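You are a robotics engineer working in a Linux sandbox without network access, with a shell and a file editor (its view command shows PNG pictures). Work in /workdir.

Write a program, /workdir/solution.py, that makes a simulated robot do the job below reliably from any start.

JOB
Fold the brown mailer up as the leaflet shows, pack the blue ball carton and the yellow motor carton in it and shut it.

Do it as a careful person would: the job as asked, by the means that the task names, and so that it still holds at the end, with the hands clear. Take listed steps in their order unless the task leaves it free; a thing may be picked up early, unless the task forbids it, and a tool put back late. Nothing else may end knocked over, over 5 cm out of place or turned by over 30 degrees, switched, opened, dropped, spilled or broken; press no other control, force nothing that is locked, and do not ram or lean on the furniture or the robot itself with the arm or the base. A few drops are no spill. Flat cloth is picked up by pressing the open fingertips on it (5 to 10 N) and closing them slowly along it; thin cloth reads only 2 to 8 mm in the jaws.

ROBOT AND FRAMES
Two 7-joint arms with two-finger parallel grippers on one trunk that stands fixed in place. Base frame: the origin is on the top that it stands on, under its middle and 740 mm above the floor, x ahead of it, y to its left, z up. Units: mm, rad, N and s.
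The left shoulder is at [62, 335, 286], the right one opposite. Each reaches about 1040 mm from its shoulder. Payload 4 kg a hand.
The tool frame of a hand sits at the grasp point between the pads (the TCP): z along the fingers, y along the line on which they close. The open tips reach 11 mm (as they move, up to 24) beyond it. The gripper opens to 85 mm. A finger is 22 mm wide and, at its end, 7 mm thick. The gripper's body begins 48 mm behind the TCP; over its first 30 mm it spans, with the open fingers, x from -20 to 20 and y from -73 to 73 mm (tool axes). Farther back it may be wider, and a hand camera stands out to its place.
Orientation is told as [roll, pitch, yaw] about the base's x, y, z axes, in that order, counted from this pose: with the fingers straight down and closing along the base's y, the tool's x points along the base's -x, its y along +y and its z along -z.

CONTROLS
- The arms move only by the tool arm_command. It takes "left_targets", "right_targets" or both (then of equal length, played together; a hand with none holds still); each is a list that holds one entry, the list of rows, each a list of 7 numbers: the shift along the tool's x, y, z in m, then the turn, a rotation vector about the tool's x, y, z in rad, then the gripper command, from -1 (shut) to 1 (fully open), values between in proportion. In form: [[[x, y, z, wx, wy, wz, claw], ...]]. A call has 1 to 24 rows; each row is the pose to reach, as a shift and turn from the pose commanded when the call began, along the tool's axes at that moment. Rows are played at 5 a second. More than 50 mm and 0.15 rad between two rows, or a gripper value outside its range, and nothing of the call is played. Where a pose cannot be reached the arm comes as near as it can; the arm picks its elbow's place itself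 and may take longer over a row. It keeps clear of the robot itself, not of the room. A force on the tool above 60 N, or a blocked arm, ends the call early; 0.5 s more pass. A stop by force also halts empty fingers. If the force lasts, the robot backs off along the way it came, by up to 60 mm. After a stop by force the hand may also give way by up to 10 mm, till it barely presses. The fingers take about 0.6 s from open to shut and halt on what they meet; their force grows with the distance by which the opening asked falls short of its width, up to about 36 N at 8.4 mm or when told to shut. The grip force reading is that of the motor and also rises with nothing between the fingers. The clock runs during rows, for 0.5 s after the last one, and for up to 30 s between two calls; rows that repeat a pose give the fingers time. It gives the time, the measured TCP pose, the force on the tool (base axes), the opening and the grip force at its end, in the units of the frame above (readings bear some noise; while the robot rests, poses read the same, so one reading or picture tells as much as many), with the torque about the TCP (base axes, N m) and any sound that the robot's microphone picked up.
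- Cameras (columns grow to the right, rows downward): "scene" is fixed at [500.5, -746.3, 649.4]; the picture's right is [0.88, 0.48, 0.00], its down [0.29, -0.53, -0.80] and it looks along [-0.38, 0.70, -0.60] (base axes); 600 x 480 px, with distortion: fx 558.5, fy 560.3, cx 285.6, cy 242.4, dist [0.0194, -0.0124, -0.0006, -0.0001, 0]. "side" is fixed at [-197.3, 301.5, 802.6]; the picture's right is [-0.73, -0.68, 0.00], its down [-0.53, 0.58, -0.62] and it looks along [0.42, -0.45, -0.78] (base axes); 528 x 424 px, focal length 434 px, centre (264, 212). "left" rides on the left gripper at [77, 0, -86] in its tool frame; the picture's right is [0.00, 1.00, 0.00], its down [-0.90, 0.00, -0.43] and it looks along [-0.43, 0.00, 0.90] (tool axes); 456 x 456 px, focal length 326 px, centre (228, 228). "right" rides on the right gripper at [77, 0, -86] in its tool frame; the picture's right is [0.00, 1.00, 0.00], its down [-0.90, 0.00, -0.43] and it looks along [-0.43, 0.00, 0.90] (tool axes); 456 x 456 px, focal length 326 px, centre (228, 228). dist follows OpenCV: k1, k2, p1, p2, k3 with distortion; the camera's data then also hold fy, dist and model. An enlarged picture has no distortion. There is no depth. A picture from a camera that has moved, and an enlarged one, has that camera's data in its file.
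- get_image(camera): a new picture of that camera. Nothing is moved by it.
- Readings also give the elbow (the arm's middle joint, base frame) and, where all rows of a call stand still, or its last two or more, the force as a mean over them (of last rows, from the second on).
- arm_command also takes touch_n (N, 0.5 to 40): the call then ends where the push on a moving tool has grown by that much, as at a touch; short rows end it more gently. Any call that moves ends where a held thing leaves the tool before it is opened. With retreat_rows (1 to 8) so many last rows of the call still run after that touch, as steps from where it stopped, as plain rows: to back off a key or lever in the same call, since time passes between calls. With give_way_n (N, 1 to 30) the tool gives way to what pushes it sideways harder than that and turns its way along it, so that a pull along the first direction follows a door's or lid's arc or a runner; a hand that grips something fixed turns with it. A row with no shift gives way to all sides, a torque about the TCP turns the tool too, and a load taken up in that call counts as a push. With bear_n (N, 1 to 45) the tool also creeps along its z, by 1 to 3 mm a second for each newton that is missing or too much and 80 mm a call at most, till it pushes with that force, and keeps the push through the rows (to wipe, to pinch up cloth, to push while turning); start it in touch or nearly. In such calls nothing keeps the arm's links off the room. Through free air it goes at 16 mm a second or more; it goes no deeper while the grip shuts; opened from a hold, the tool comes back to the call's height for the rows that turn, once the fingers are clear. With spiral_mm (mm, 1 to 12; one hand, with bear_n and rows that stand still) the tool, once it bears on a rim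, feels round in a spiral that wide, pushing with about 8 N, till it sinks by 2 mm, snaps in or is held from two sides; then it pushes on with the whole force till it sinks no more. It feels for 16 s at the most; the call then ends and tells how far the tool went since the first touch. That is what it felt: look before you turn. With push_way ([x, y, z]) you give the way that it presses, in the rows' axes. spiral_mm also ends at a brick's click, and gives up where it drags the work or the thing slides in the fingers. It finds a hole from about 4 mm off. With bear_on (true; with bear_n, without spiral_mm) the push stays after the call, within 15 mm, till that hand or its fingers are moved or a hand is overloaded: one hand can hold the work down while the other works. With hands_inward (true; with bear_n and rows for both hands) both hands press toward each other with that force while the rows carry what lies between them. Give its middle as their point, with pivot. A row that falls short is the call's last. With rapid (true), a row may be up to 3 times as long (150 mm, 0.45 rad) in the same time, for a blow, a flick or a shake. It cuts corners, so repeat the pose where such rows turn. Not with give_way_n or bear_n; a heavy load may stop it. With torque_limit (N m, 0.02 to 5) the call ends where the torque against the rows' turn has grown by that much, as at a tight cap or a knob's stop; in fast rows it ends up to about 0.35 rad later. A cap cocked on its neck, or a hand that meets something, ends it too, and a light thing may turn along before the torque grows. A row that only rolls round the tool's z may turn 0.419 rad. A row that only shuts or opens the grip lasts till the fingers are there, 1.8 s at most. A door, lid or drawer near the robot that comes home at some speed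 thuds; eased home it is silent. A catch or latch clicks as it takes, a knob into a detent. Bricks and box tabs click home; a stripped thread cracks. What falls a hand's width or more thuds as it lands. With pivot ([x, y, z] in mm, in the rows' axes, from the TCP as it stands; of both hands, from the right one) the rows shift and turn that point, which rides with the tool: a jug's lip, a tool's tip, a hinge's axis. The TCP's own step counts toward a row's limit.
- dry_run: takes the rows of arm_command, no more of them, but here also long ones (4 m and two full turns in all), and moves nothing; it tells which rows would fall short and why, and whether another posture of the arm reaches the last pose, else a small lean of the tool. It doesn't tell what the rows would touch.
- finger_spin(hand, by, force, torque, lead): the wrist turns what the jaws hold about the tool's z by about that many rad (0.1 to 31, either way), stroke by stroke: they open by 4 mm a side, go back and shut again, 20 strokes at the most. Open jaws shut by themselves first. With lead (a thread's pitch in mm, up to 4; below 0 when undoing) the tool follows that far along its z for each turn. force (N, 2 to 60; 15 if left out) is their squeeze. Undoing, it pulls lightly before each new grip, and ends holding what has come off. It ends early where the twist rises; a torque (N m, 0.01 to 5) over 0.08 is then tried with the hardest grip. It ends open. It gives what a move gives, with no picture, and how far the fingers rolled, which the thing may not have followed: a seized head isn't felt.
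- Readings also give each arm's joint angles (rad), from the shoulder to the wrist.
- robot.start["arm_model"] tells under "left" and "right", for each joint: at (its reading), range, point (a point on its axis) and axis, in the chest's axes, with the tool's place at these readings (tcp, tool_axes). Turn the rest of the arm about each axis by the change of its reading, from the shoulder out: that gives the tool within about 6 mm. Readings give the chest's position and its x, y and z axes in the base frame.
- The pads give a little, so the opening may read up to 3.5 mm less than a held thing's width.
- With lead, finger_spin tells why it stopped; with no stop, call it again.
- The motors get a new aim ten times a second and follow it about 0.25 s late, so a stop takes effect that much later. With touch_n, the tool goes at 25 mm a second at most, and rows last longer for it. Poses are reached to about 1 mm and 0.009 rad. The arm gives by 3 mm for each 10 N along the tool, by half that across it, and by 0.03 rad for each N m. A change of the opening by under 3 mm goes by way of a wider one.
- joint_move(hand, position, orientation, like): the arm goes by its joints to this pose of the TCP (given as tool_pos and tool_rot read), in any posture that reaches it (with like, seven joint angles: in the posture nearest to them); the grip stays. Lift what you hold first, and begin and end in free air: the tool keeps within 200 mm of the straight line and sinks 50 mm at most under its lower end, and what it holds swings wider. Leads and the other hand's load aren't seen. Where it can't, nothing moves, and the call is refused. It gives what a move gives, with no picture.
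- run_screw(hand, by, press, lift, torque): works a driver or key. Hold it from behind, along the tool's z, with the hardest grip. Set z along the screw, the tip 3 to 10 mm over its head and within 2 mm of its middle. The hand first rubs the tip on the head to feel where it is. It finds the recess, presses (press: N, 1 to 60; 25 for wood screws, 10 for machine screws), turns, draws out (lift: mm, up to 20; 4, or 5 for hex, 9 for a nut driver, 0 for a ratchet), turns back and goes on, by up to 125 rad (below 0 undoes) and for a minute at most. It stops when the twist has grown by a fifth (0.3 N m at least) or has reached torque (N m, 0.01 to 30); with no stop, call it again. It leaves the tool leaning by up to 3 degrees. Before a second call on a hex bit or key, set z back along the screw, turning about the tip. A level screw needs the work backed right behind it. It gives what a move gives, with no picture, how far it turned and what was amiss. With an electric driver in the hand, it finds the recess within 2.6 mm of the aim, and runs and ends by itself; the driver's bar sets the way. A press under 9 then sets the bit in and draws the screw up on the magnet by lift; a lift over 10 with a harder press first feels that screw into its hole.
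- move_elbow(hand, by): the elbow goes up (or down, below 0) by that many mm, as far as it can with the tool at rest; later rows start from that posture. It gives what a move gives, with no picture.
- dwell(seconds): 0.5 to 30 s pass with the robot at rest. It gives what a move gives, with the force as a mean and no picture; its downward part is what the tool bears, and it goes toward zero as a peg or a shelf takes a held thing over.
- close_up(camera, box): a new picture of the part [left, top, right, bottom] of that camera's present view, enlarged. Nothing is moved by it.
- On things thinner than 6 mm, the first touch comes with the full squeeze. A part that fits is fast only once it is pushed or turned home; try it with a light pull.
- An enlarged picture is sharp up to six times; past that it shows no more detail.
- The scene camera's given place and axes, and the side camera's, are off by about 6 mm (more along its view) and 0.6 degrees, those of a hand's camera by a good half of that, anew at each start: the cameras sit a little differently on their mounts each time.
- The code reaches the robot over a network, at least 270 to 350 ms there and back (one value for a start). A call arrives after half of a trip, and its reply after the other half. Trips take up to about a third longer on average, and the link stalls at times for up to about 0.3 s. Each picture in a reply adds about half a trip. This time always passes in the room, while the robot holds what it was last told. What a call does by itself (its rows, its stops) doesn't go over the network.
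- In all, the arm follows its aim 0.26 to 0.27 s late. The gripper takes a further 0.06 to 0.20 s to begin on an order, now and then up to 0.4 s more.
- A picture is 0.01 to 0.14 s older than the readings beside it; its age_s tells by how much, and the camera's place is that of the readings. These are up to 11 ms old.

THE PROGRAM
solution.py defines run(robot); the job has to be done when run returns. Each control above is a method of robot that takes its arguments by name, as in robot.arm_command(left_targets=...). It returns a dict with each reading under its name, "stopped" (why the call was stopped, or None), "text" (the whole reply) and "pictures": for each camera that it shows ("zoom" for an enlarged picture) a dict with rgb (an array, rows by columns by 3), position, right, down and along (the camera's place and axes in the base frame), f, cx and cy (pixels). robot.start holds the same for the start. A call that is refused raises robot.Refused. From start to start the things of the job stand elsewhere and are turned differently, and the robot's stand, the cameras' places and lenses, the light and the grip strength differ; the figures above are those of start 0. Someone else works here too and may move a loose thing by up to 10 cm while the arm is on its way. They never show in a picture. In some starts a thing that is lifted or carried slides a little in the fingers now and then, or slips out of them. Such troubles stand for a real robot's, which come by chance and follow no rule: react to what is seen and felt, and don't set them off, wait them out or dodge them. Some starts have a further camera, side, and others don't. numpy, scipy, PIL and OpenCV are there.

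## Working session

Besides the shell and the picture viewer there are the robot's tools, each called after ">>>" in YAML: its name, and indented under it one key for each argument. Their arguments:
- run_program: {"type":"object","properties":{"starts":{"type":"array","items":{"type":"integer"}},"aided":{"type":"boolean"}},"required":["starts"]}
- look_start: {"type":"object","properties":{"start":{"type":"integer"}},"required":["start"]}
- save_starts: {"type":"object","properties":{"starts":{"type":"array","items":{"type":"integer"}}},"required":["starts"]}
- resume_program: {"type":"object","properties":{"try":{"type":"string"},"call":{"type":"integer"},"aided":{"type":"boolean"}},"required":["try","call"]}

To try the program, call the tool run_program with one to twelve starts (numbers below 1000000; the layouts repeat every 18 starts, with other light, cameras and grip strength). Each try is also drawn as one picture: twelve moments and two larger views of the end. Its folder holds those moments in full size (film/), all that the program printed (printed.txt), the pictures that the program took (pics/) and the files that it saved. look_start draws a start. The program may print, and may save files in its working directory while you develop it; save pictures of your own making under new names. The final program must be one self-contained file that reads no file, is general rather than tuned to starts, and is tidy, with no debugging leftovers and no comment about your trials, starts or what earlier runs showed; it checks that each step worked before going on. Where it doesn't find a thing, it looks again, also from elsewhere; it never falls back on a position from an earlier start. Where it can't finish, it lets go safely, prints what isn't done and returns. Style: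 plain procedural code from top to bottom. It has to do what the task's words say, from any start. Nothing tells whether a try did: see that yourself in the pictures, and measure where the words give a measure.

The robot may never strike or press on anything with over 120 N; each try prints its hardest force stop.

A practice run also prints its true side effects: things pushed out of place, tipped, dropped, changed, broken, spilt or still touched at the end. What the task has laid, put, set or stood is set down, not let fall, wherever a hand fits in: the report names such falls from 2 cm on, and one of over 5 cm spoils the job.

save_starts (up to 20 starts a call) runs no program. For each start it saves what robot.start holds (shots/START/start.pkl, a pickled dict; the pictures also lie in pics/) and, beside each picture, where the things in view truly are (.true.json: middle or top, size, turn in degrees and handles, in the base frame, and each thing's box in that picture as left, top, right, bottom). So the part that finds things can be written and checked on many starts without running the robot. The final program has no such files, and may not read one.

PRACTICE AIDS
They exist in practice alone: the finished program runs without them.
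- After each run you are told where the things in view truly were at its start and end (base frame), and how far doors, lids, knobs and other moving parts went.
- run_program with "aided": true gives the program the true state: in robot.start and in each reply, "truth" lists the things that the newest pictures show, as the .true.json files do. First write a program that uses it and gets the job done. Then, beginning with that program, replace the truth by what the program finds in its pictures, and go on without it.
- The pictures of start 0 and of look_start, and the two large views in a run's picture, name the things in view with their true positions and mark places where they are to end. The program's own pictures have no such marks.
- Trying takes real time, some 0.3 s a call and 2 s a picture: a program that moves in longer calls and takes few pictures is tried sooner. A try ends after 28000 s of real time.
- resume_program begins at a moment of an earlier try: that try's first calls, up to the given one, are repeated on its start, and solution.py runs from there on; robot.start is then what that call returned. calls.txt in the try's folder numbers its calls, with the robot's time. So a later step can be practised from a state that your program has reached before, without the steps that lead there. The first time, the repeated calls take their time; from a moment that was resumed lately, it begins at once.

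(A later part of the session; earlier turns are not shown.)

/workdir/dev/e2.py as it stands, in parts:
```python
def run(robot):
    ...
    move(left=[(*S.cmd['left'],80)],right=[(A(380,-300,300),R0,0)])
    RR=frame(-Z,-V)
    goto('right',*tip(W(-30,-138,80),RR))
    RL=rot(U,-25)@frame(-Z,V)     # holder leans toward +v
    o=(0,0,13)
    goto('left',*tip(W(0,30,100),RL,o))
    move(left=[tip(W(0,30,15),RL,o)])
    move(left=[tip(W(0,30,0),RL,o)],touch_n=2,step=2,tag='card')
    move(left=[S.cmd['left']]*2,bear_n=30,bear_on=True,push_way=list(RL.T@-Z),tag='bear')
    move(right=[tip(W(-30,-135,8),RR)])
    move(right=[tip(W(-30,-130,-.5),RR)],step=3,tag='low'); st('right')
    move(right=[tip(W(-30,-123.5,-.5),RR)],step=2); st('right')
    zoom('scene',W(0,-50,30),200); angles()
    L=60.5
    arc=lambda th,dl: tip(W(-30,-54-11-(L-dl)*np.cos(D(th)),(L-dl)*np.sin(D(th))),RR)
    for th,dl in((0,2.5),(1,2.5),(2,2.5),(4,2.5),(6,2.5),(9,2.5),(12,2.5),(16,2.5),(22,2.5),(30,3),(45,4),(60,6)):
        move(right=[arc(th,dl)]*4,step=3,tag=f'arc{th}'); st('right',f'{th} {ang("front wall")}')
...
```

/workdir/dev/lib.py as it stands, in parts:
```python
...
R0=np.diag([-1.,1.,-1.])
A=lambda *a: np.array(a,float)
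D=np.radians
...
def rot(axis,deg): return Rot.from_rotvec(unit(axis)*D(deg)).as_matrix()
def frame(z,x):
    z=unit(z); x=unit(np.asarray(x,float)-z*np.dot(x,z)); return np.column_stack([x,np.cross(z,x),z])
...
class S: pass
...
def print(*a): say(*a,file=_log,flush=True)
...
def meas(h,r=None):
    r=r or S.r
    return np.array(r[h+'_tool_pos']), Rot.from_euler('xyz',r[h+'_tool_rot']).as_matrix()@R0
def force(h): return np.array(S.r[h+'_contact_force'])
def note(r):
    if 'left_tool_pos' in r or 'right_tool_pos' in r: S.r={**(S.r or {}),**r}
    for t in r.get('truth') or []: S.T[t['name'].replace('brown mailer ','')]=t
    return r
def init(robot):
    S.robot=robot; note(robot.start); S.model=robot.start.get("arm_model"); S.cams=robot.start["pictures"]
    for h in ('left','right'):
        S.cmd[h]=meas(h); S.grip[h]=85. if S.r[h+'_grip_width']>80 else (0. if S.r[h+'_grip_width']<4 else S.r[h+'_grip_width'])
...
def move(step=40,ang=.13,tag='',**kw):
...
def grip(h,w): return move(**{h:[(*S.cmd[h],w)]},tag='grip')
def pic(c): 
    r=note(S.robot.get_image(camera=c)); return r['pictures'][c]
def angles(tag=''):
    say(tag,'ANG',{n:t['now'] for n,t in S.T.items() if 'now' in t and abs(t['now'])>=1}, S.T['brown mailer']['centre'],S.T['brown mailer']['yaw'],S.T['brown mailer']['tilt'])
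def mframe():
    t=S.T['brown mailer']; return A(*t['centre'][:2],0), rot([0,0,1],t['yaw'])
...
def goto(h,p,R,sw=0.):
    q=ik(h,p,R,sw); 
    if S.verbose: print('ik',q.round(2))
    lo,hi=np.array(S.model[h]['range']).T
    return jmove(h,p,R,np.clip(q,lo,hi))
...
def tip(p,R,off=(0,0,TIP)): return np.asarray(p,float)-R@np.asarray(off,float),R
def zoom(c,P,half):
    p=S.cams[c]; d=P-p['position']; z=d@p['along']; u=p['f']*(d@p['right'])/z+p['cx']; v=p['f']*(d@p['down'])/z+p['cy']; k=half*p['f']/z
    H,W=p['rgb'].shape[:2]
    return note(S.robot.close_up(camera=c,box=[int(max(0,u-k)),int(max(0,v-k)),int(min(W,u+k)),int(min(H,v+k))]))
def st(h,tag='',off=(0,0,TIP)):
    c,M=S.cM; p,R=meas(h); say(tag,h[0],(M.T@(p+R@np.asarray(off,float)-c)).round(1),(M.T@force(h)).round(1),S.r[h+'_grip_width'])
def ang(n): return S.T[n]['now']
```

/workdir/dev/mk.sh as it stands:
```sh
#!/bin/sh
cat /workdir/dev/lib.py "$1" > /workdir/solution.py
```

>>> run_program:
  starts: [1]
  aided: true

```text
start 1: the program ran to its end; ended at 58 s after 22 calls; force stops 0; side effects: spares mailer is still touched; picture: runs/011_start1/film.png
truly, at the start (base frame, mm): brown mailer middle [246.0, -104.0, 2.0], turned 81.0 degrees; blue ball carton middle [267.0, 330.0, 13.0], turned 109.0 degrees; brown mailer inside top [242.0, -104.0, 3.0], turned 81.0 degrees; yellow motor carton middle [197.0, 299.0, 14.0], turned 119.0 degrees; brown mailer right front ear middle [345.0, -5.0, 2.0], turned to -0.0 degrees (shut 90.0, open 0.0); brown mailer front wall middle [329.0, -117.0, 2.0], turned to -0.0 degrees (shut 90.0, open 0.0); brown mailer right outer wall middle [265.0, 18.0, 2.0], turned to 0.0 degrees (shut 90.0, open 0.0); brown mailer right wall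 top middle [270.0, 52.0, 2.0], turned to -0.0 degrees (shut 90.0, open 0.0); brown mailer right inner wall middle [275.0, 85.0, 2.0], turned to -0.0 degrees (shut 90.0, open 0.0); brown mailer left front ear middle [311.0, -229.0, 2.0], turned to -0.0 degrees (shut 90.0, open 0.0); brown mailer right back ear middle [181.0, 21.0, 2.0], turned to 0.0 degrees (shut 90.0, open 0.0); brown mailer back wall middle [162.0, -91.0, 2.0], turned to -0.0 degrees (shut 90.0, open 0.0); brown mailer left outer wall middle [227.0, -227.0, 2.0], turned to 0.0 degrees (shut 90.0, open 0.0); order tray middle [232.0, 315.0, 5.0], turned 114.0 degrees; brown mailer left wall top middle [222.0, -260.0, 2.0], turned to -0.0 degrees (shut 90.0, open 0.0); brown mailer left back ear middle [146.0, -204.0, 2.0], turned to 0.0 degrees (shut 90.0, open 0.0)
truly, at the end (base frame, mm): brown mailer middle [246.0, -104.0, 2.0], turned 81.0 degrees; blue ball carton middle [267.0, 330.0, 13.0], turned 109.0 degrees; brown mailer inside top [242.0, -104.0, 3.0], turned 81.0 degrees; yellow motor carton middle [197.0, 299.0, 14.0], turned 119.0 degrees; brown mailer back wall middle [162.0, -91.0, 2.0], turned to 0.0 degrees (shut 90.0, open 0.0); brown mailer front wall middle [329.0, -117.0, 2.0], turned to -0.0 degrees (shut 90.0, open 0.0); brown mailer left front ear middle [310.0, -230.0, 2.0], turned to -0.0 degrees (shut 90.0, open 0.0); brown mailer left back ear middle [146.0, -204.0, 2.0], turned to 0.0 degrees (shut 90.0, open 0.0); brown mailer right back ear middle [181.0, 21.0, 2.0], turned to 0.0 degrees (shut 90.0, open 0.0); brown mailer left outer wall middle [226.0, -227.0, 2.0], turned to 0.0 degrees (shut 90.0, open 0.0); brown mailer right outer wall middle [265.0, 18.0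, 2.0], turned to 0.0 degrees (shut 90.0, open 0.0); brown mailer lid middle [80.0, -79.0, 2.0], turned to -0.0 degrees (shut 90.0, open 0.0); brown mailer right front ear middle [345.0, -5.0, 2.0], turned to 0.0 degrees (shut 90.0, open 0.0); brown mailer left wall top middle [221.0, -260.0, 2.0], turned to -0.0 degrees (shut 90.0, open 0.0); brown mailer right wall top middle [270.0, 52.0, 2.0], turned to -0.0 degrees (shut 90.0, open 0.0); brown mailer left lid wing middle [64.0, -182.0, 2.0], turned to -0.0 degrees (shut 90.0, open 0.0)
truly, parts that move: brown mailer right front ear turns from 90 (shut) to 0 (open) degrees: -0 at the start, -0 to -0 on the way, 0 at the end; brown mailer front wall turns from 90 (shut) to 0 (open) degrees: -0 at the start, -0 to 8.3 on the way, -0 at the end; brown mailer right outer wall turns from 90 (shut) to 0 (open) degrees: 0 at the start, 0 to 0 on the way, 0 at the end; brown mailer right wall top turns from 90 (shut) to 0 (open) degrees: -0 at the start, -0 to -0 on the way, -0 at the end; brown mailer right inner wall turns from 90 (shut) to 0 (open) degrees: -0 at the start, -0 to -0 on the way, -0 at the end; brown mailer left front ear turns from 90 (shut) to 0 (open) degrees: -0 at the start, -0 to -0 on the way, -0 at the end; brown mailer right back ear turns from 90 (shut) to 0 (open) degrees: 0 at the start, 0 to 0 on the way, 0 at the end; brown mailer back wall turns from 90 (shut) to 0 (open) degrees: -0 at the start, -0 to 0.1 on the way, 0 at the end
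 r [ -30.3 -129.9   -0.2] [0.2 0.1 1.4] 0.1
 r [ -29.3 -125.9    0.3] [-0.9 -3.5  0.8] 0.1
 ANG {} [246.0, -104.0, 2.0] 81.0 0
0 0.7 r [ -29.3 -125.9    0.8] [-1.3 -4.6  0.1] 0.1
1 0.7 r [ -29.4 -125.8    0.8] [-1.8 -4.5  0.1] 0.1
2 1.5 r [ -29.5 -125.7    1.7] [-2.3 -4.8 -0.5] 0.1
4 3.2 r [ -29.8 -125.8    3.5] [-1.6 -5.  -2.5] 0.1
6 5.4 r [ -29.5 -125.5    5.9] [ 0.5 -4.8 -1.4] 0.1
9 7.8 r [ -29.6 -125.2    8.4] [-1.3 -4.9 -1.3] 0.1
12 8.3 r [ -29.  -124.6   11.4] [ 0.1 -4.3 -2. ] 0.1
16 -0.0 r [ -29.7 -120.8   15.7] [0.2 1.3 0.1] 0.1
22 -0.0 r [ -29.8 -118.7   21.4] [-0.7 -0.8  0.1] 0.1
30 -0.0 r [ -30.  -114.8   28. ] [-0.1 -0.2  0.3] 0.1
45 -0.0 r [ -29.1 -105.8   39.9] [-0.1 -1.1  0. ] 0.1
60 -0.0 r [-30.  -92.3  46.9] [ 0.  -0.3  0.5] 0.1
 ANG {} [246.0, -104.0, 2.0] 81.0 0
```

```bash
cd /workdir; sed -i 's/for th,dl in((0,2.5).*:$/for th,dl in((0,5),(0,8),(2,8),(5,8),(9,8),(12,8),(16,8),(22,8),(30,8),(45,8),(60,10)):/; s/bear_n=30/bear_n=35/' dev/e2.py; dev/mk.sh dev/e2.py; grep "for th,dl" solution.py
```

```text
    for th,dl in((0,5),(0,8),(2,8),(5,8),(9,8),(12,8),(16,8),(22,8),(30,8),(45,8),(60,10)):
```

>>> run_program:
  starts: [1]
  aided: true

```text
start 1: the program ran to its end; ended at 138 s after 37 calls; force stops 0; side effects: spares mailer is still touched; spares mailer front is still touched; picture: runs/012_start1/film.png
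truly, at the start (base frame, mm): brown mailer middle [246.0, -104.0, 2.0], turned 81.0 degrees; blue ball carton middle [267.0, 330.0, 13.0], turned 109.0 degrees; brown mailer inside top [242.0, -104.0, 3.0], turned 81.0 degrees; yellow motor carton middle [197.0, 299.0, 14.0], turned 119.0 degrees; brown mailer right front ear middle [345.0, -5.0, 2.0], turned to -0.0 degrees (shut 90.0, open 0.0); brown mailer front wall middle [329.0, -117.0, 2.0], turned to -0.0 degrees (shut 90.0, open 0.0); brown mailer right outer wall middle [265.0, 18.0, 2.0], turned to 0.0 degrees (shut 90.0, open 0.0); brown mailer right wall top middle [270.0, 52.0, 2.0], turned to -0.0 degrees (shut 90.0, open 0.0); brown mailer right inner wall middle [275.0, 85.0, 2.0], turned to -0.0 degrees (shut 90.0, open 0.0); brown mailer left front ear middle [311.0, -229.0, 2.0], turned to -0.0 degrees (shut 90.0, open 0.0); brown mailer right back ear middle [181.0, 21.0, 2.0], turned to 0.0 degrees (shut 90.0, open 0.0); brown mailer back wall middle [162.0, -91.0, 2.0], turned to -0.0 degrees (shut 90.0, open 0.0); brown mailer left outer wall middle [227.0, -227.0, 2.0], turned to 0.0 degrees (shut 90.0, open 0.0); order tray middle [232.0, 315.0, 5.0], turned 114.0 degrees; brown mailer left wall top middle [222.0, -260.0, 2.0], turned to -0.0 degrees (shut 90.0, open 0.0); brown mailer left back ear middle [146.0, -204.0, 2.0], turned to 0.0 degrees (shut 90.0, open 0.0)
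truly, at the end (base frame, mm): brown mailer middle [241.0, -106.0, 2.0], turned 80.0 degrees; blue ball carton middle [267.0, 330.0, 13.0], turned 109.0 degrees; brown mailer inside top [238.0, -106.0, 3.0], turned 80.0 degrees; yellow motor carton middle [197.0, 299.0, 14.0], turned 119.0 degrees; brown mailer back wall middle [158.0, -92.0, 2.0], turned to 0.3 degrees (shut 90.0, open 0.0); brown mailer front wall middle [323.0, -121.0, 11.0], turned to 19.0 degrees (shut 90.0, open 0.0); brown mailer left front ear middle [302.0, -233.0, 11.0], turned to -0.0 degrees (shut 90.0, open 0.0); brown mailer right back ear middle [179.0, 20.0, 2.0], turned to 0.2 degrees (shut 90.0, open 0.0); brown mailer left back ear middle [140.0, -204.0, 2.0], turned to 0.0 degrees (shut 90.0, open 0.0); brown mailer right outer wall middle [263.0, 16.0, 2.0], turned to 0.8 degrees (shut 90.0, open 0.0); brown mailer left outer wall middle [220.0, -229.0, 2.0], turned to 0.8 degrees (shut 90.0, open 0.0); brown mailer lid middle [77.0, -77.0, 2.0], turned to -0.3 degrees (shut 90.0, open 0.0); brown mailer right front ear middle [342.0, -9.0, 11.0], turned to 0.0 degrees (shut 90.0, open 0.0); brown mailer right wall top middle [269.0, 49.0, 2.0], turned to 0.0 degrees (shut 90.0, open 0.0); brown mailer left wall top middle [214.0, -262.0, 2.0], turned to -0.1 degrees (shut 90.0, open 0.0); brown mailer right lid wing middle [94.0, 26.0, 2.0], turned to -0.0 degrees (shut 90.0, open 0.0)
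truly, parts that move: brown mailer right front ear turns from 90 (shut) to 0 (open) degrees: -0 at the start, -0 to -0 on the way, 0 at the end; brown mailer front wall turns from 90 (shut) to 0 (open) degrees: -0 at the start, -0 to 54.3 on the way, 19 at the end; brown mailer right outer wall turns from 90 (shut) to 0 (open) degrees: 0 at the start, 0 to 0.9 on the way, 0.8 at the end; brown mailer right wall top turns from 90 (shut) to 0 (open) degrees: -0 at the start, -0 to -0 on the way, 0 at the end; brown mailer right inner wall turns from 90 (shut) to 0 (open) degrees: -0 at the start, -0 to -0 on the way, -0 at the end; brown mailer left front ear turns from 90 (shut) to 0 (open) degrees: -0 at the start, -0 to -0 on the way, -0 at the end; brown mailer right back ear turns from 90 (shut) to 0 (open) degrees: 0 at the start, 0 to 0.2 on the way, 0.2 at the end; brown mailer back wall turns from 90 (shut) to 0 (open) degrees: -0 at the start, -0 to 0.3 on the way, 0.3 at the end
 r [ -30.1 -129.9   -0.2] [-0.5 -0.3  1.4] 0.1
 r [ -29.3 -125.9    0.2] [ 0.1 -3.5  0.2] 0.1
 ANG {} [246.0, -104.0, 2.0] 81.0 0
0 1.3 r [ -29.3 -125.6    1.5] [-0.9 -7.6  0.2] 0.1
0 0.9 r [ -29.3 -125.6    1.1] [ -2.4 -12.3  -1. ] 0.1
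2 2.2 r [ -29.6 -125.4    2.6] [ -2.6 -12.8  -0.7] 0.1
5 4.4 r [ -29.6 -125.2    4.8] [ -2.2 -12.9   0.1] 0.1
9 8.4 r [ -29.7 -124.4    9.1] [ -1.  -12.2  -1.2] 0.1
12 10.5 r [ -30.1 -123.7   11.2] [ -0.5 -11.9  -1.1] 0.1
16 13.7 r [ -29.8 -123.    14.7] [ -1.5 -11.1  -1.4] 0.1
22 19.2 r [ -30.2 -121.5   20.3] [ -3.1 -12.4  -0.2] 0.1
30 26.4 r [ -30.1 -118.5   27.4] [ -2.8 -12.4   0.2] 0.1
45 40.6 r [ -30.  -110.2   40.1] [ -2.6 -11.    4.2] 0.1
60 54.3 r [-29.8 -99.5  49.9] [ -5.9 -13.4  12. ] 0.1
 ANG {'front wall': 54.3} [244.0, -104.0, 2.0] 81.0 0
60 53.6 r [-29.7 -88.4  49.7] [ -2.9 -15.5  14.7] 0.1
rel ANG {'front wall': 22.2} [241.0, -105.0, 2.0] 80.0 0
75 19.6 r [-30.2 -55.9  41.8] [ 0.2  0.3 -1. ] 0.1
rel ANG {'front wall': 18.1} [241.0, -105.0, 2.0] 80.0 0
90 19.6 r [-30.6 -54.2  49.8] [-0.1 -0.4  0.1] 0.1
rel ANG {'front wall': 19.6} [241.0, -105.0, 2.0] 80.0 0
105 19.6 r [-30.5 -41.8  48. ] [0.6 0.9 0.2] 0.1
rel ANG {'front wall': 19.4} [241.0, -105.0, 2.0] 80.0 0
120 19.6 r [-30.7 -29.1  44.1] [ 0.1 -0.6  0.2] 0.1
rel ANG {'front wall': 19.6} [241.0, -106.0, 2.0] 80.0 0
135 19.6 r [-29.9 -20.   34.2] [-0.2 -0.2  0.4] 0.1
rel ANG {'front wall': 19.0} [241.0, -106.0, 2.0] 80.0 0
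10s ANG {'front wall': 19.0} [241.0, -106.0, 2.0] 80.0 0
40s ANG {'front wall': 19.0} [241.0, -106.0, 2.0] 80.0 0
```

```bash
cd /workdir; python3 - <<'E'
s=open('dev/e2.py').read()
i=s.index("    for th,dl in(")
s=s[:i]+'''    for th,dl in((0,8),(5,8),(12,8),(22,8),(30,7),(45,6),(60,5),(70,4)):
        move(right=[arc(th,dl)],step=2,tag=f'arc{th}'); st('right',f'{th} {ang("front wall")}')
    move(right=[arc(70,-12),arc(10,-25)],step=8); angles('rel')
    if ang('front wall')<20: return
    RT=rot(U,35)@RR
    e=(-11,0,24)
    pol=lambda th,r=50: tip(W(-30,-54-r*np.cos(D(th))-1.5*np.sin(D(th)),r*np.sin(D(th))+1.5-1.5*np.cos(D(th))),RT,e)
    move(right=[pol(12,80),pol(18)],step=8)
    last=18
    for th in(60,75,90,105,120,135,150):
        move(right=[pol(t) for t in np.arange(last,th+1,3)]+[pol(th)]*4,step=5); st('right',f'{th} {ang("front wall")}',e)
        if th==90: zoom('scene',W(0,-50,30),200)
        last=th-54
        move(right=[pol(t) for t in np.arange(th,max(last,18)-1,-6)],step=8); angles('rel')
        last=max(last,18)
    note(robot.dwell(seconds=30)); angles('30s'); zoom('scene',W(0,-50,30),200)
'''
open('dev/e2.py','w').write(s)
E
dev/mk.sh dev/e2.py
```

```text
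(no output)
```

>>> run_program:
  starts: [1]
  aided: true

```text
start 1: the program ran to its end; ended at 159 s after 42 calls; force stops 0; side effects: spares mailer is still touched; spares mailer front is still touched; picture: runs/013_start1/film.png
truly, at the start (base frame, mm): brown mailer middle [246.0, -104.0, 2.0], turned 81.0 degrees; blue ball carton middle [267.0, 330.0, 13.0], turned 109.0 degrees; brown mailer inside top [242.0, -104.0, 3.0], turned 81.0 degrees; yellow motor carton middle [197.0, 299.0, 14.0], turned 119.0 degrees; brown mailer right front ear middle [345.0, -5.0, 2.0], turned to -0.0 degrees (shut 90.0, open 0.0); brown mailer front wall middle [329.0, -117.0, 2.0], turned to -0.0 degrees (shut 90.0, open 0.0); brown mailer right outer wall middle [265.0, 18.0, 2.0], turned to 0.0 degrees (shut 90.0, open 0.0); brown mailer right wall top middle [270.0, 52.0, 2.0], turned to -0.0 degrees (shut 90.0, open 0.0); brown mailer right inner wall middle [275.0, 85.0, 2.0], turned to -0.0 degrees (shut 90.0, open 0.0); brown mailer left front ear middle [311.0, -229.0, 2.0], turned to -0.0 degrees (shut 90.0, open 0.0); brown mailer right back ear middle [181.0, 21.0, 2.0], turned to 0.0 degrees (shut 90.0, open 0.0); brown mailer back wall middle [162.0, -91.0, 2.0], turned to -0.0 degrees (shut 90.0, open 0.0); brown mailer left outer wall middle [227.0, -227.0, 2.0], turned to 0.0 degrees (shut 90.0, open 0.0); order tray middle [232.0, 315.0, 5.0], turned 114.0 degrees; brown mailer left wall top middle [222.0, -260.0, 2.0], turned to -0.0 degrees (shut 90.0, open 0.0); brown mailer left back ear middle [146.0, -204.0, 2.0], turned to 0.0 degrees (shut 90.0, open 0.0)
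truly, at the end (base frame, mm): brown mailer middle [245.0, -105.0, 2.0], turned 81.0 degrees; blue ball carton middle [267.0, 330.0, 13.0], turned 109.0 degrees; brown mailer inside top [241.0, -105.0, 3.0], turned 81.0 degrees; yellow motor carton middle [197.0, 299.0, 14.0], turned 119.0 degrees; brown mailer front wall middle [296.0, -114.0, 32.0], turned to 94.4 degrees (shut 90.0, open 0.0); brown mailer back wall middle [161.0, -92.0, 2.0], turned to 0.1 degrees (shut 90.0, open 0.0); brown mailer left front ear middle [281.0, -226.0, 31.0], turned to -7.5 degrees (shut 90.0, open 0.0); brown mailer right back ear middle [181.0, 20.0, 2.0], turned to 0.1 degrees (shut 90.0, open 0.0); brown mailer left back ear middle [145.0, -205.0, 2.0], turned to 0.0 degrees (shut 90.0, open 0.0); brown mailer right outer wall middle [264.0, 17.0, 2.0], turned to 0.1 degrees (shut 90.0, open 0.0); brown mailer left outer wall middle [225.0, -228.0, 2.0], turned to 0.0 degrees (shut 90.0, open 0.0); brown mailer lid middle [79.0, -79.0, 2.0], turned to -0.1 degrees (shut 90.0, open 0.0); brown mailer right front ear middle [317.0, -2.0, 31.0], turned to -7.5 degrees (shut 90.0, open 0.0); brown mailer right wall top middle [270.0, 50.0, 2.0], turned to -0.0 degrees (shut 90.0, open 0.0); brown mailer left wall top middle [220.0, -261.0, 2.0], turned to -0.0 degrees (shut 90.0, open 0.0); brown mailer right lid wing middle [96.0, 24.0, 2.0], turned to -0.0 degrees (shut 90.0, open 0.0)
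truly, parts that move: brown mailer right front ear turns from 90 (shut) to 0 (open) degrees: -0 at the start, -21.6 to -0 on the way, -7.5 at the end; brown mailer front wall turns from 90 (shut) to 0 (open) degrees: -0 at the start, -0 to 144.4 on the way, 94.4 at the end; brown mailer right outer wall turns from 90 (shut) to 0 (open) degrees: 0 at the start, 0 to 0.1 on the way, 0.1 at the end; brown mailer right wall top turns from 90 (shut) to 0 (open) degrees: -0 at the start, -0 to -0 on the way, -0 at the end; brown mailer right inner wall turns from 90 (shut) to 0 (open) degrees: -0 at the start, -0 to -0 on the way, -0 at the end; brown mailer left front ear turns from 90 (shut) to 0 (open) degrees: -0 at the start, -21.6 to -0 on the way, -7.5 at the end; brown mailer right back ear turns from 90 (shut) to 0 (open) degrees: 0 at the start, 0 to 0.1 on the way, 0.1 at the end; brown mailer back wall turns from 90 (shut) to 0 (open) degrees: -0 at the start, -0 to 0.1 on the way, 0.1 at the end
 r [ -30.7 -130.2   -0.2] [0.3 0.6 0.5] 0.1
 r [ -29.9 -126.     0.8] [-0.6 -4.6  0.3] 0.1
 ANG {} [246.0, -104.0, 2.0] 81.0 0
0 1.8 r [ -30.  -125.4    2.2] [ -2.3 -13.2  -0.5] 0.1
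5 5.2 r [ -30.4 -125.1    5.6] [ -1.9 -11.9  -0.5] 0.1
12 11.0 r [ -30.5 -124.    11.9] [ -2.9 -11.9  -1.5] 0.1
22 20.4 r [ -30.4 -121.    21.6] [ -1.7 -13.5   0.4] 0.1
30 27.2 r [ -30.4 -118.4   28.1] [ -2.1 -11.8   0.9] 0.1
45 40.2 r [ -30.1 -110.4   40.2] [-3.3 -9.9  4.2] 0.1
60 56.0 r [-29.8 -98.   51.5] [-3.4 -8.8  6.4] 0.1
70 65.9 r [-29.8 -88.4  56.6] [-3.3 -7.3  8.2] 0.1
rel ANG {'front wall': 30.3} [245.0, -104.0, 2.0] 81.0 0
60 57.8 r [-29.6 -81.1  43.8] [-0.2 -3.4 -1.9] 0.1
rel ANG {'front wall': 30.8} [245.0, -105.0, 2.0] 81.0 0
75 71.6 r [-30.1 -70.   48.9] [-2.1 -3.7 -1.9] 0.1
rel ANG {'front wall': 36.3} [245.0, -105.0, 2.0] 81.0 0
90 87.0 r [-29.5 -56.7  52.3] [-0.7 -3.9  0.1] 0.1
rel ANG {'front wall': 46.6} [245.0, -105.0, 2.0] 81.0 0
105 101.1 r [-29.8 -44.3  51.1] [-1.2 -2.9  0.7] 0.1
rel ANG {'front wall': 55.3} [245.0, -105.0, 2.0] 81.0 0
120 117.7 r [-29.8 -30.5  46.5] [-0.2 -1.8  2.1] 0.1
rel ANG {'front wall': 65.2} [245.0, -105.0, 2.0] 81.0 0
135 133.0 r [-29.6 -19.4  39.4] [0.7 0.1 1.6] 0.1
rel ANG {'front wall': 79.5} [245.0, -105.0, 2.0] 81.0 0
150 144.4 r [-29.4 -13.   31. ] [ 0.2 -5.  10.5] 0.1
rel ANG {'right front ear': -7.5, 'front wall': 94.3, 'left front ear': -7.5} [245.0, -105.0, 2.0] 81.0 0
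30s ANG {'right front ear': -7.5, 'front wall': 94.4, 'left front ear': -7.5} [245.0, -105.0, 2.0] 81.0 0
```

```bash
cd /workdir
cat > dev/e4.py <<'E'
def run(robot):
    init(robot)
    c,M=S.cM=mframe(); U,V,Z=M.T
    W=lambda u,v,z: c+M@A(u,v,z)
    move(right=[(A(300,-520,350),R0,0)],left=[(A(330,0,300),R0,80)])
    o=(0,0,13); h='left'
    RL=frame(-Z,V)
    goto(h,*tip(W(-20,165,100),RL,o))
    move(left=[tip(W(-20,165,15),RL,o)])
    move(left=[tip(W(-20,165,0),RL,o)],touch_n=2,step=2,tag='card'); st(h,off=o)
    for f in (4,10,20):
        move(left=[S.cmd[h]]*2,bear_n=f,bear_on=True); st(h,off=o)
        move(left=[(S.cmd[h][0]+A(0,20,0),RL)],step=4,bear_n=f,bear_on=True); st(h,f'drag {f}',off=o); angles()
    move(left=[(S.cmd[h][0],rot(Z,20)@RL)],ang=.04,bear_n=10,bear_on=True); st(h,'turn',off=o); angles(); say(S.r['left_ft_torque'])
    move(left=[(S.cmd[h][0]+A(0,100,0),S.cmd[h][1])],step=6,bear_n=10,bear_on=True); st(h,'drag',off=o); angles()
    move(left=[(S.cmd[h][0]+A(0,0,50),S.cmd[h][1])]); pic('scene');angles()
E
dev/mk.sh dev/e4.py
```

```text
(no output)
```

>>> run_program:
  starts: [15]
  aided: true

```text
start 15: the program ran to its end; ended at 35 s after 14 calls; force stops 0; side effects: none; picture: runs/014_start15/film.png
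truly, at the start (base frame, mm): brown mailer middle [48.0, -158.0, 2.0], turned -92.0 degrees; blue ball carton middle [262.0, -527.0, 13.0], turned 5.0 degrees; brown mailer inside top [52.0, -158.0, 3.0], turned -92.0 degrees; yellow motor carton middle [249.0, -452.0, 14.0], turned 14.0 degrees; mailer leaflet middle [454.0, -235.0, 133.0], turned -92.0 degrees; order tray middle [256.0, -490.0, 5.0], turned 10.0 degrees; brown mailer tuck flap middle [294.0, -167.0, 2.0], turned to -0.0 degrees (shut 90.0, open 0.0); brown mailer left lid wing middle [219.0, -60.0, 2.0], turned to 0.0 degrees (shut 90.0, open 0.0); brown mailer lid middle [215.0, -164.0, 2.0], turned to -0.0 degrees (shut 90.0, open 0.0); brown mailer right lid wing middle [212.0, -268.0, 2.0], turned to 0.0 degrees (shut 90.0, open 0.0); brown mailer left back ear middle [135.0, -47.0, 2.0], turned to 0.0 degrees (shut 90.0, open 0.0); brown mailer back wall middle [132.0, -161.0, 2.0], turned to -0.0 degrees (shut 90.0, open 0.0)
truly, at the end (base frame, mm): brown mailer middle [58.0, -71.0, 2.0], turned -85.0 degrees; blue ball carton middle [262.0, -527.0, 13.0], turned 5.0 degrees; brown mailer inside top [62.0, -71.0, 3.0], turned -85.0 degrees; yellow motor carton middle [249.0, -452.0, 14.0], turned 14.0 degrees; brown mailer left lid wing middle [216.0, 47.0, 2.0], turned to 0.0 degrees (shut 90.0, open 0.0); brown mailer lid middle [225.0, -57.0, 2.0], turned to 0.0 degrees (shut 90.0, open 0.0); brown mailer left back ear middle [131.0, 49.0, 2.0], turned to 0.4 degrees (shut 90.0, open 0.0); brown mailer back wall middle [142.0, -64.0, 2.0], turned to -0.0 degrees (shut 90.0, open 0.0); brown mailer tuck flap middle [304.0, -50.0, 2.0], turned to 0.5 degrees (shut 90.0, open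 0.0); brown mailer left outer wall middle [47.0, 52.0, 2.0], turned to -0.0 degrees (shut 90.0, open 0.0); brown mailer right lid wing middle [234.0, -161.0, 2.0], turned to 0.5 degrees (shut 90.0, open 0.0); brown mailer left wall top middle [44.0, 86.0, 2.0], turned to 0.1 degrees (shut 90.0, open 0.0); brown mailer right back ear middle [151.0, -177.0, 2.0], turned to 0.4 degrees (shut 90.0, open 0.0); brown mailer left inner wall middle [41.0, 119.0, 2.0], turned to 0.0 degrees (shut 90.0, open 0.0); brown mailer left front ear middle [-35.0, 35.0, 2.0], turned to 0.1 degrees (shut 90.0, open 0.0); brown mailer right outer wall middle [69.0, -195.0, 2.0], turned to 0.0 degrees (shut 90.0, open 0.0)
truly, parts that move: brown mailer tuck flap turns from 90 (shut) to 0 (open) degrees: -0 at the start, -0 to 0.6 on the way, 0.5 at the end; brown mailer left lid wing turns from 90 (shut) to 0 (open) degrees: 0 at the start, 0 to 0.3 on the way, 0 at the end; brown mailer lid turns from 90 (shut) to 0 (open) degrees: -0 at the start, -0 to -0 on the way, 0 at the end; brown mailer right lid wing turns from 90 (shut) to 0 (open) degrees: 0 at the start, 0 to 0.5 on the way, 0.5 at the end; brown mailer left back ear turns from 90 (shut) to 0 (open) degrees: 0 at the start, 0 to 0.4 on the way, 0.4 at the end; brown mailer back wall turns from 90 (shut) to 0 (open) degrees: -0 at the start, -0 to -0 on the way, -0 at the end; brown mailer left wall top turns from 90 (shut) to 0 (open) degrees: -0 at the start, -0 to 0.1 on the way, 0.1 at the end; brown mailer left inner wall turns from 90 (shut) to 0 (open) degrees: -0 at the start, -0 to -0 on the way, 0 at the end
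 l [-19.3 164.9   2.8] [ 0.6 -0.2  0.3] 80.6
 l [-19.  164.9   2.4] [-1.7 -0.8  5.4] 80.9
drag 4 l [-38.1 164.5   2.5] [ 2.2 -0.4  3.5] 80.9
 ANG {} [48.0, -150.0, 2.0] -91.0 0
 l [-38.2 164.6   1.7] [ 0.1 -0.7  8.9] 82.0
drag 10 l [-54.5 164.4   1.5] [ 3.8 -0.7  9.4] 82.0
 ANG {} [48.0, -140.0, 2.0] -91.0 0
 l [-54.7 164.2   0.6] [ 1.1 -0.7 17.6] 83.5
drag 20 l [-71.5 164.6   0.6] [ 7.1  0.7 17.8] 83.5
 ANG {} [49.0, -131.0, 2.0] -90.0 0
turn l [-76.3 162.3   2.6] [-1.   0.8  3.4] 80.4
 ANG {} [53.0, -130.0, 2.0] -89.0 0
[-0.1, -0.01, 0.05]
drag l [-171.3  159.5    2.1] [ 4.5 -0.5  9.4] 81.8
 ANG {} [58.0, -72.0, 2.0] -85.0 0
 ANG {} [58.0, -71.0, 2.0] -85.0 0
```

```bash
cd /workdir
cat > dev/geo.py <<'E'
import numpy as np, cv2
from scipy.spatial.transform import Rotation as Rot
from scipy.spatial import cKDTree
np.set_printoptions(suppress=True,precision=2,linewidth=200)
A=lambda *a: np.array(a,float)
D=np.radians
U,V,Z=np.eye(3)
def unit(v): return np.asarray(v,float)/np.linalg.norm(v)
def rot(axis,deg): return Rot.from_rotvec(unit(axis)*D(deg)).as_matrix()
def frame(z,x):
    z=unit(z); x=unit(np.asarray(x,float)-z*np.dot(x,z)); return np.column_stack([x,np.cross(z,x),z])
def rect(a,b,c,d): return [(a,c),(b,c),(b,d),(a,d)]
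PAN={'base':(None,None,None,rect(-93,93,-54,54)),
 'front':('base',(0,-54),(-1,0),rect(-90.2,90.2,-114.5,-54)),
 'back':('base',(0,54),(1,0),rect(-90.2,90.2,54,115)),
 'lid':('back',(0,115),(1,0),rect(-82.5,82.5,115,219.3)),
 'flap':('lid',(0,219.3),(1,0),[(-77.7,219.3),(77.7,219.3),(77.7,252),(71,268),(56,274.3),(-56,274.3),(-71,268),(-77.7,252)])}
for s,n in((1,'+'),(-1,'-')):
    m=lambda P:[(s*u,v) for u,v in P]
    ear=[(90.2,57),(136.5,57),(139.7,60),(139.7,97),(114.5,111),(90.2,112.5)]
    PAN['fear'+n]=('front',(s*90.2,0),(0,-s),[(s*u,-v) for u,v in ear])
    PAN['bear'+n]=('back',(s*90.2,0),(0,-s),m(ear))
    PAN['outer'+n]=('base',(s*93,0),(0,-s),m(rect(93,154.3,-55.3,55.3)))
    PAN['top'+n]=('outer'+n,(s*154.3,0),(0,-s),m(rect(154.3,160.7,-51,51)))
    PAN['inner'+n]=('top'+n,(s*160.7,0),(0,-s),m([(160.7,-51),(219.5,-48),(219.5,48),(160.7,51)]))
    PAN['wing'+n]=('lid',(s*82.5,0),(0,-s),m([(82.5,117.5),(97,122),(110,130),(123,145),(134,162),(134,194.5),(82.5,212)]))
def frames(ang):
    F={}
    for n,(par,p,a,_) in PAN.items():
        if par is None: F[n]=(np.eye(3),np.zeros(3)); continue
        R,t=F[par]; Q=rot(A(*a,0),ang.get(n,0)); p=A(*p,1.5); F[n]=(R@Q,t+R@(p-Q@p))
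    return F
def panel_dist(P,n,F):
    R,t=F[n]; q=(P-t)@R; poly=np.array(PAN[n][3],float); c=poly.mean(0); d=np.full(len(q),-1e9)
    for a,b in zip(poly,np.roll(poly,-1,0)):
        e=unit(b-a); nn=A(e[1],-e[0]); nn*=np.sign(nn@(a-c)); d=np.maximum(d,(q[:,:2]-a)@nn)
    h=abs(q[:,2]-1.5)-1.5
    return np.hypot(np.maximum(d,0),np.maximum(h,0))+np.minimum(np.maximum(d,h),0)
def tipz(w): return 11+np.sqrt(57.5**2-(37-(85-w)/2)**2)-44.2
def boxpts(lo,hi,sp=3.):
    ax=[np.linspace(a,b,max(2,int(abs(b-a)/sp)+1)) for a,b in zip(lo,hi)]
    G=np.stack(np.meshgrid(*ax,indexing='ij'),-1); m=np.zeros(G.shape[:3],bool); m[[0,-1]]=m[:,[0,-1]]=m[:,:,[0,-1]]=True
    return G[m]
def link(a,b,r,hx):
    a,b=A(*a),A(*b); e=unit(b-a); P=boxpts((-hx,-r,-r*.7),(hx,r,np.linalg.norm(b-a)+r*.7))
    return np.c_[P[:,0],a+P[:,2:3]*e+P[:,1:2]*A(e[1],-e[0])]
def cyl(r,z0,z1,sp=6):
    a,z=np.meshgrid(np.arange(0,6.283,sp/r),np.arange(z0,z1+.1,sp)); return np.c_[r*np.cos(a.ravel()),r*np.sin(a.ravel()),z.ravel()]
_H={}
def hand(w):
    w=round(w)
    if w in _H: return _H[w]
    t=tipz(w); y=w/2; k=w/85
    pad=boxpts((-11,y,t-37.5),(11,y+6.3,t),2)
    back=boxpts((-7.5,y+6.3,t-45),(7.5,y+13,t-6),2.5)
    kn=np.vstack([link((y+7,t-44.5),(y+25,t-51),6,14),link((y+25,t-51),(57+5*k,-70-17*k),6,14),link((y+7,t-44.5),(13,-77),6,19.5),link((57+5*k,-70-17*k),(30,-84),6,8)])
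    mir=lambda P:np.vstack([P,P*A(1,-1,1)])
    body=np.vstack([boxpts((-16,-40,-100),(16,40,-72),5),boxpts((-16,-20,-72),(16,20,-63),5),cyl(38,-145,-100),cyl(45,-330,-145),boxpts((38,-50,-178),(72,50,-146),6),boxpts((-60,-17,-118),(-36,17,-76),5),boxpts((62,-15,-115),(96,15,-80),5),boxpts((36,-6,-122),(70,6,-104),5)])
    _H[w]={'pad':mir(pad),'finger':mir(back),'knuckle':mir(kn),'body':body}; return _H[w]
def world(p,R,w): return {k:p+P@R.T for k,P in hand(w).items()}
def clear(p,R,w,ang,lim=12):
    F=frames(ang); out={}
    for k,P in world(p,R,w).items():
        for n in PAN:
            d=panel_dist(P,n,F).min()
            if d<lim: out[f'{k}/{n}']=round(float(d),1)
        if P[:,2].min()<lim: out[f'{k}/table']=round(float(P[:,2].min()),1)
    return out
def handhand(a,b):
    P=np.vstack(list(world(*a).values())); Q=np.vstack(list(world(*b).values()))
    return round(float(cKDTree(P).query(Q[::2],distance_upper_bound=150)[0].min()),1)
def draw(hands,ang,views=((0,0),(90,0),(0,90),(35,30)),size=420,k=1.0,c=(0,20,80)):
    F=frames(ang); ims=[]
    for az,el in views:
        M=rot(U,el)@rot(Z,-az); pr=lambda P:((P-c)@M.T); px=lambda q:np.c_[size/2+k*q[:,0],size/2-k*q[:,2]]
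        im=np.full((size,size,3),255,np.uint8)
        for h,col in zip(hands,((200,120,120),(120,120,220))):
            q=px(pr(np.vstack(list(world(*h).values())))).astype(int); q=q[(q>=0).all(1)&(q<size).all(1)]; im[q[:,1],q[:,0]]=col
        for n in PAN:
            R,t=F[n]; P=np.c_[np.array(PAN[n][3]),np.full(len(PAN[n][3]),1.5)]@R.T+t
            cv2.polylines(im,[px(pr(P)).astype(np.int32)],True,(0,90,160),1,cv2.LINE_AA)
        cv2.rectangle(im,(0,0),(size-1,size-1),(0,0,0)); ims.append(im)
    return np.hstack(ims)
def wristinfo(h,p,R,c,yaw):
    M=rot(Z,yaw); W=A(*c,0)+M@(p-R[:,2]*309.5); S=A(60,330 if h=='left' else -330,286); d=np.linalg.norm(W-S)
    e=(W-S)/d; up=unit(Z-e*e[2]); a=(421**2-314.4**2+d*d)/(2*d); E=S+e*a+up*np.sqrt(max(0,421**2-a*a))
    return f'W{W.round()} d={d:.0f} j6={np.degrees(np.arccos(unit(W-E)@M@R[:,2])):.0f}'
E
cat >> dev/lib.py <<'E'
U,V,Z=np.eye(3)
def tipz(w): return 11+np.sqrt(57.5**2-(37-(85-w)/2)**2)-44.2
def lean(deg,way,cam):
    way=unit(way); return frame(-(np.cos(D(deg))*Z+np.sin(D(deg))*way),cam)
def tool(P,R,w=0,off=(0,0,0)):
    "tool pose in the base frame; P,R in the mailer frame; off from the middle of the tips"
    c,M=S.cM; return c+M@(np.asarray(P,float)-R@(A(0,0,tipz(w))+off)),M@R,w
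def relocate():
    pic('scene') if 'brown mailer' not in S.T else None
    S.cM=mframe()
def low(R,w=0):
    "lowest corner of the fingertips, as an offset from their middle"
    d=R.T@-Z; return A(11*np.clip(d[0]*50,-1,1),(w/2+3.3)*np.clip(d[1]*50,-1,1),-3)+3*unit(A(0,d[1],d[2]))
def hold(h,u,v,R,w=0,n=30,z0=90,jm=True,sw=0.):
    o=low(R,w); p=tool(A(u,v,z0),R,w,o)
    if jm:
        if abs(S.grip[h]-w)>1: grip(h,w)
        goto(h,p[0],p[1],sw)
    else: move(**{h:[p]})
    move(**{h:[tool(A(u,v,9),R,w,o)]},step=25)
    move(**{h:[tool(A(u,v,0),R,w,o)]},touch_n=2,step=2,tag='card')
    move(**{h:[S.cmd[h]]*3},bear_n=n,bear_on=True,push_way=list(S.cmd[h][1].T@-Z),tag='bear'); st(h,'hold',A(0,0,tipz(w))+o)
def up(h,d=80):
    p,R=meas(h); S.cmd[h]=(p,R); move(**{h:[(p+Z*d,R)]},step=25)
def short(): return {n.replace('left ','-').replace('right ','+'):round(t['now']) for n,t in S.T.items() if 'now' in t and abs(t['now'])>=2}
def rep(h,tag='',off=(0,0,0)):
    c,M=S.cM; p,R=meas(h); t=S.T['brown mailer']
    say(tag,h[0],(M.T@(p+R@(A(0,0,tipz(S.grip[h]))+off)-c)).round(1),(M.T@force(h)).round(1),short(),t['centre'],t['yaw'],t['tilt'] or '',(S.r['stopped'] or '')[:50])
def snap(P=(0,20,60),half=200,cam='scene'):
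    c,M=S.cM; zoom(cam,c+M@A(*P),half)
E
cat > /tmp/d.py <<'E'
import sys; sys.path.insert(0,'/workdir/dev')
from geo import *
def lean(deg,way,cam):
    way=unit(way); return frame(-(np.cos(D(deg))*Z+np.sin(D(deg))*way),cam)
def tool(P,R,w=0,off=(0,0,0)): return np.asarray(P,float)-R@(A(0,0,tipz(w))+off),R,w
c,yaw=(320,-190),90
H=tool((-70,-30,8),lean(50,A(-1,-.8,0),A(1,-1,0)))
print(wristinfo('right',*H[:2],c,yaw))
rows=[]
for th in (0,30,60,90,120,142):
    R=lean(45,A(1,-.3,0),-V)
    r=185; P=A(60,54+r*np.cos(D(th))+15*np.sin(D(th)),r*np.sin(D(th))-15*np.cos(D(th)))
    Wk=tool(P,R); ang={'back':th,'front':30}
    print(th,clear(*H,ang),clear(*Wk,ang),handhand(H,Wk),wristinfo('left',*Wk[:2],c,yaw))
    if th in(30,142): rows.append(draw([H,Wk],ang,k=.7))
cv2.imwrite('/tmp/a.png',np.vstack(rows))
E
python3 /tmp/d.py
```

```text
W[ 510. -460.  222.] d=472 j6=68
0 {'pad/base': -0.4, 'pad/front': 10.3, 'pad/outer-': 9.1, 'pad/table': 2.6, 'finger/base': -1.5, 'finger/front': 6.8, 'finger/fear-': 10.8, 'finger/outer-': 5.2, 'finger/table': 1.5, 'knuckle/front': 8.8, 'knuckle/fear-': -1.4, 'knuckle/outer-': 10.7} {'pad/lid': 2.4, 'pad/flap': -1.4, 'pad/wing+': 7.9, 'pad/table': -21.0, 'finger/lid': 5.4, 'finger/flap': -1.5, 'finger/wing+': 11.1, 'finger/table': -20.9, 'knuckle/lid': 5.4, 'knuckle/flap': 9.8, 'knuckle/wing+': 2.7, 'knuckle/table': -5.4} inf W[149.  96. 221.] d=259 j6=61
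30 {'pad/base': -0.4, 'pad/front': 10.3, 'pad/outer-': 9.1, 'pad/table': 2.6, 'finger/base': -1.5, 'finger/front': 6.8, 'finger/fear-': 10.8, 'finger/outer-': 5.2, 'finger/table': 1.5, 'knuckle/front': 8.8, 'knuckle/fear-': -1.4, 'knuckle/outer-': 10.7} {'pad/lid': 10.0, 'pad/flap': -1.5, 'finger/flap': -1.5, 'knuckle/flap': 10.6} inf W[166.  96. 315.] d=259 j6=43
60 {'pad/base': -0.4, 'pad/front': 10.3, 'pad/outer-': 9.1, 'pad/table': 2.6, 'finger/base': -1.5, 'finger/front': 6.8, 'finger/fear-': 10.8, 'finger/outer-': 5.2, 'finger/table': 1.5, 'knuckle/front': 8.8, 'knuckle/fear-': -1.4, 'knuckle/outer-': 10.7} {'pad/lid': 11.1, 'pad/flap': -1.5, 'finger/flap': -1.4, 'knuckle/flap': 7.9} inf W[228.  96. 389.] d=306 j6=35
90 {'pad/base': -0.4, 'pad/front': 10.3, 'pad/outer-': 9.1, 'pad/table': 2.6, 'finger/base': -1.5, 'finger/front': 6.8, 'finger/fear-': 10.8, 'finger/outer-': 5.2, 'finger/table': 1.5, 'knuckle/front': 8.8, 'knuckle/fear-': -1.4, 'knuckle/outer-': 10.7} {'pad/flap': -1.5, 'finger/flap': 0.2, 'knuckle/flap': 7.0} inf W[319.  96. 421.] d=374 j6=41
120 {'pad/base': -0.4, 'pad/front': 10.3, 'pad/outer-': 9.1, 'pad/table': 2.6, 'finger/base': -1.5, 'finger/front': 6.8, 'finger/fear-': 10.8, 'finger/outer-': 5.2, 'finger/table': 1.5, 'knuckle/front': 8.8, 'knuckle/fear-': -1.4, 'knuckle/outer-': 10.7} {'pad/flap': 0.4, 'finger/flap': 2.4} inf W[413.  96. 404.] d=440 j6=48
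142 {'pad/base': -0.4, 'pad/front': 10.3, 'pad/outer-': 9.1, 'pad/table': 2.6, 'finger/base': -1.5, 'finger/front': 6.8, 'finger/fear-': 10.8, 'finger/outer-': 5.2, 'finger/table': 1.5, 'knuckle/front': 8.8, 'knuckle/lid': -1.1, 'knuckle/fear-': -1.4, 'knuckle/outer-': 10.7, 'knuckle/wing-': -1.5, 'body/wing-': -1.2} {'pad/flap': 1.0, 'finger/flap': 2.4} 133.2 W[470.  96. 362.] d=478 j6=50
```

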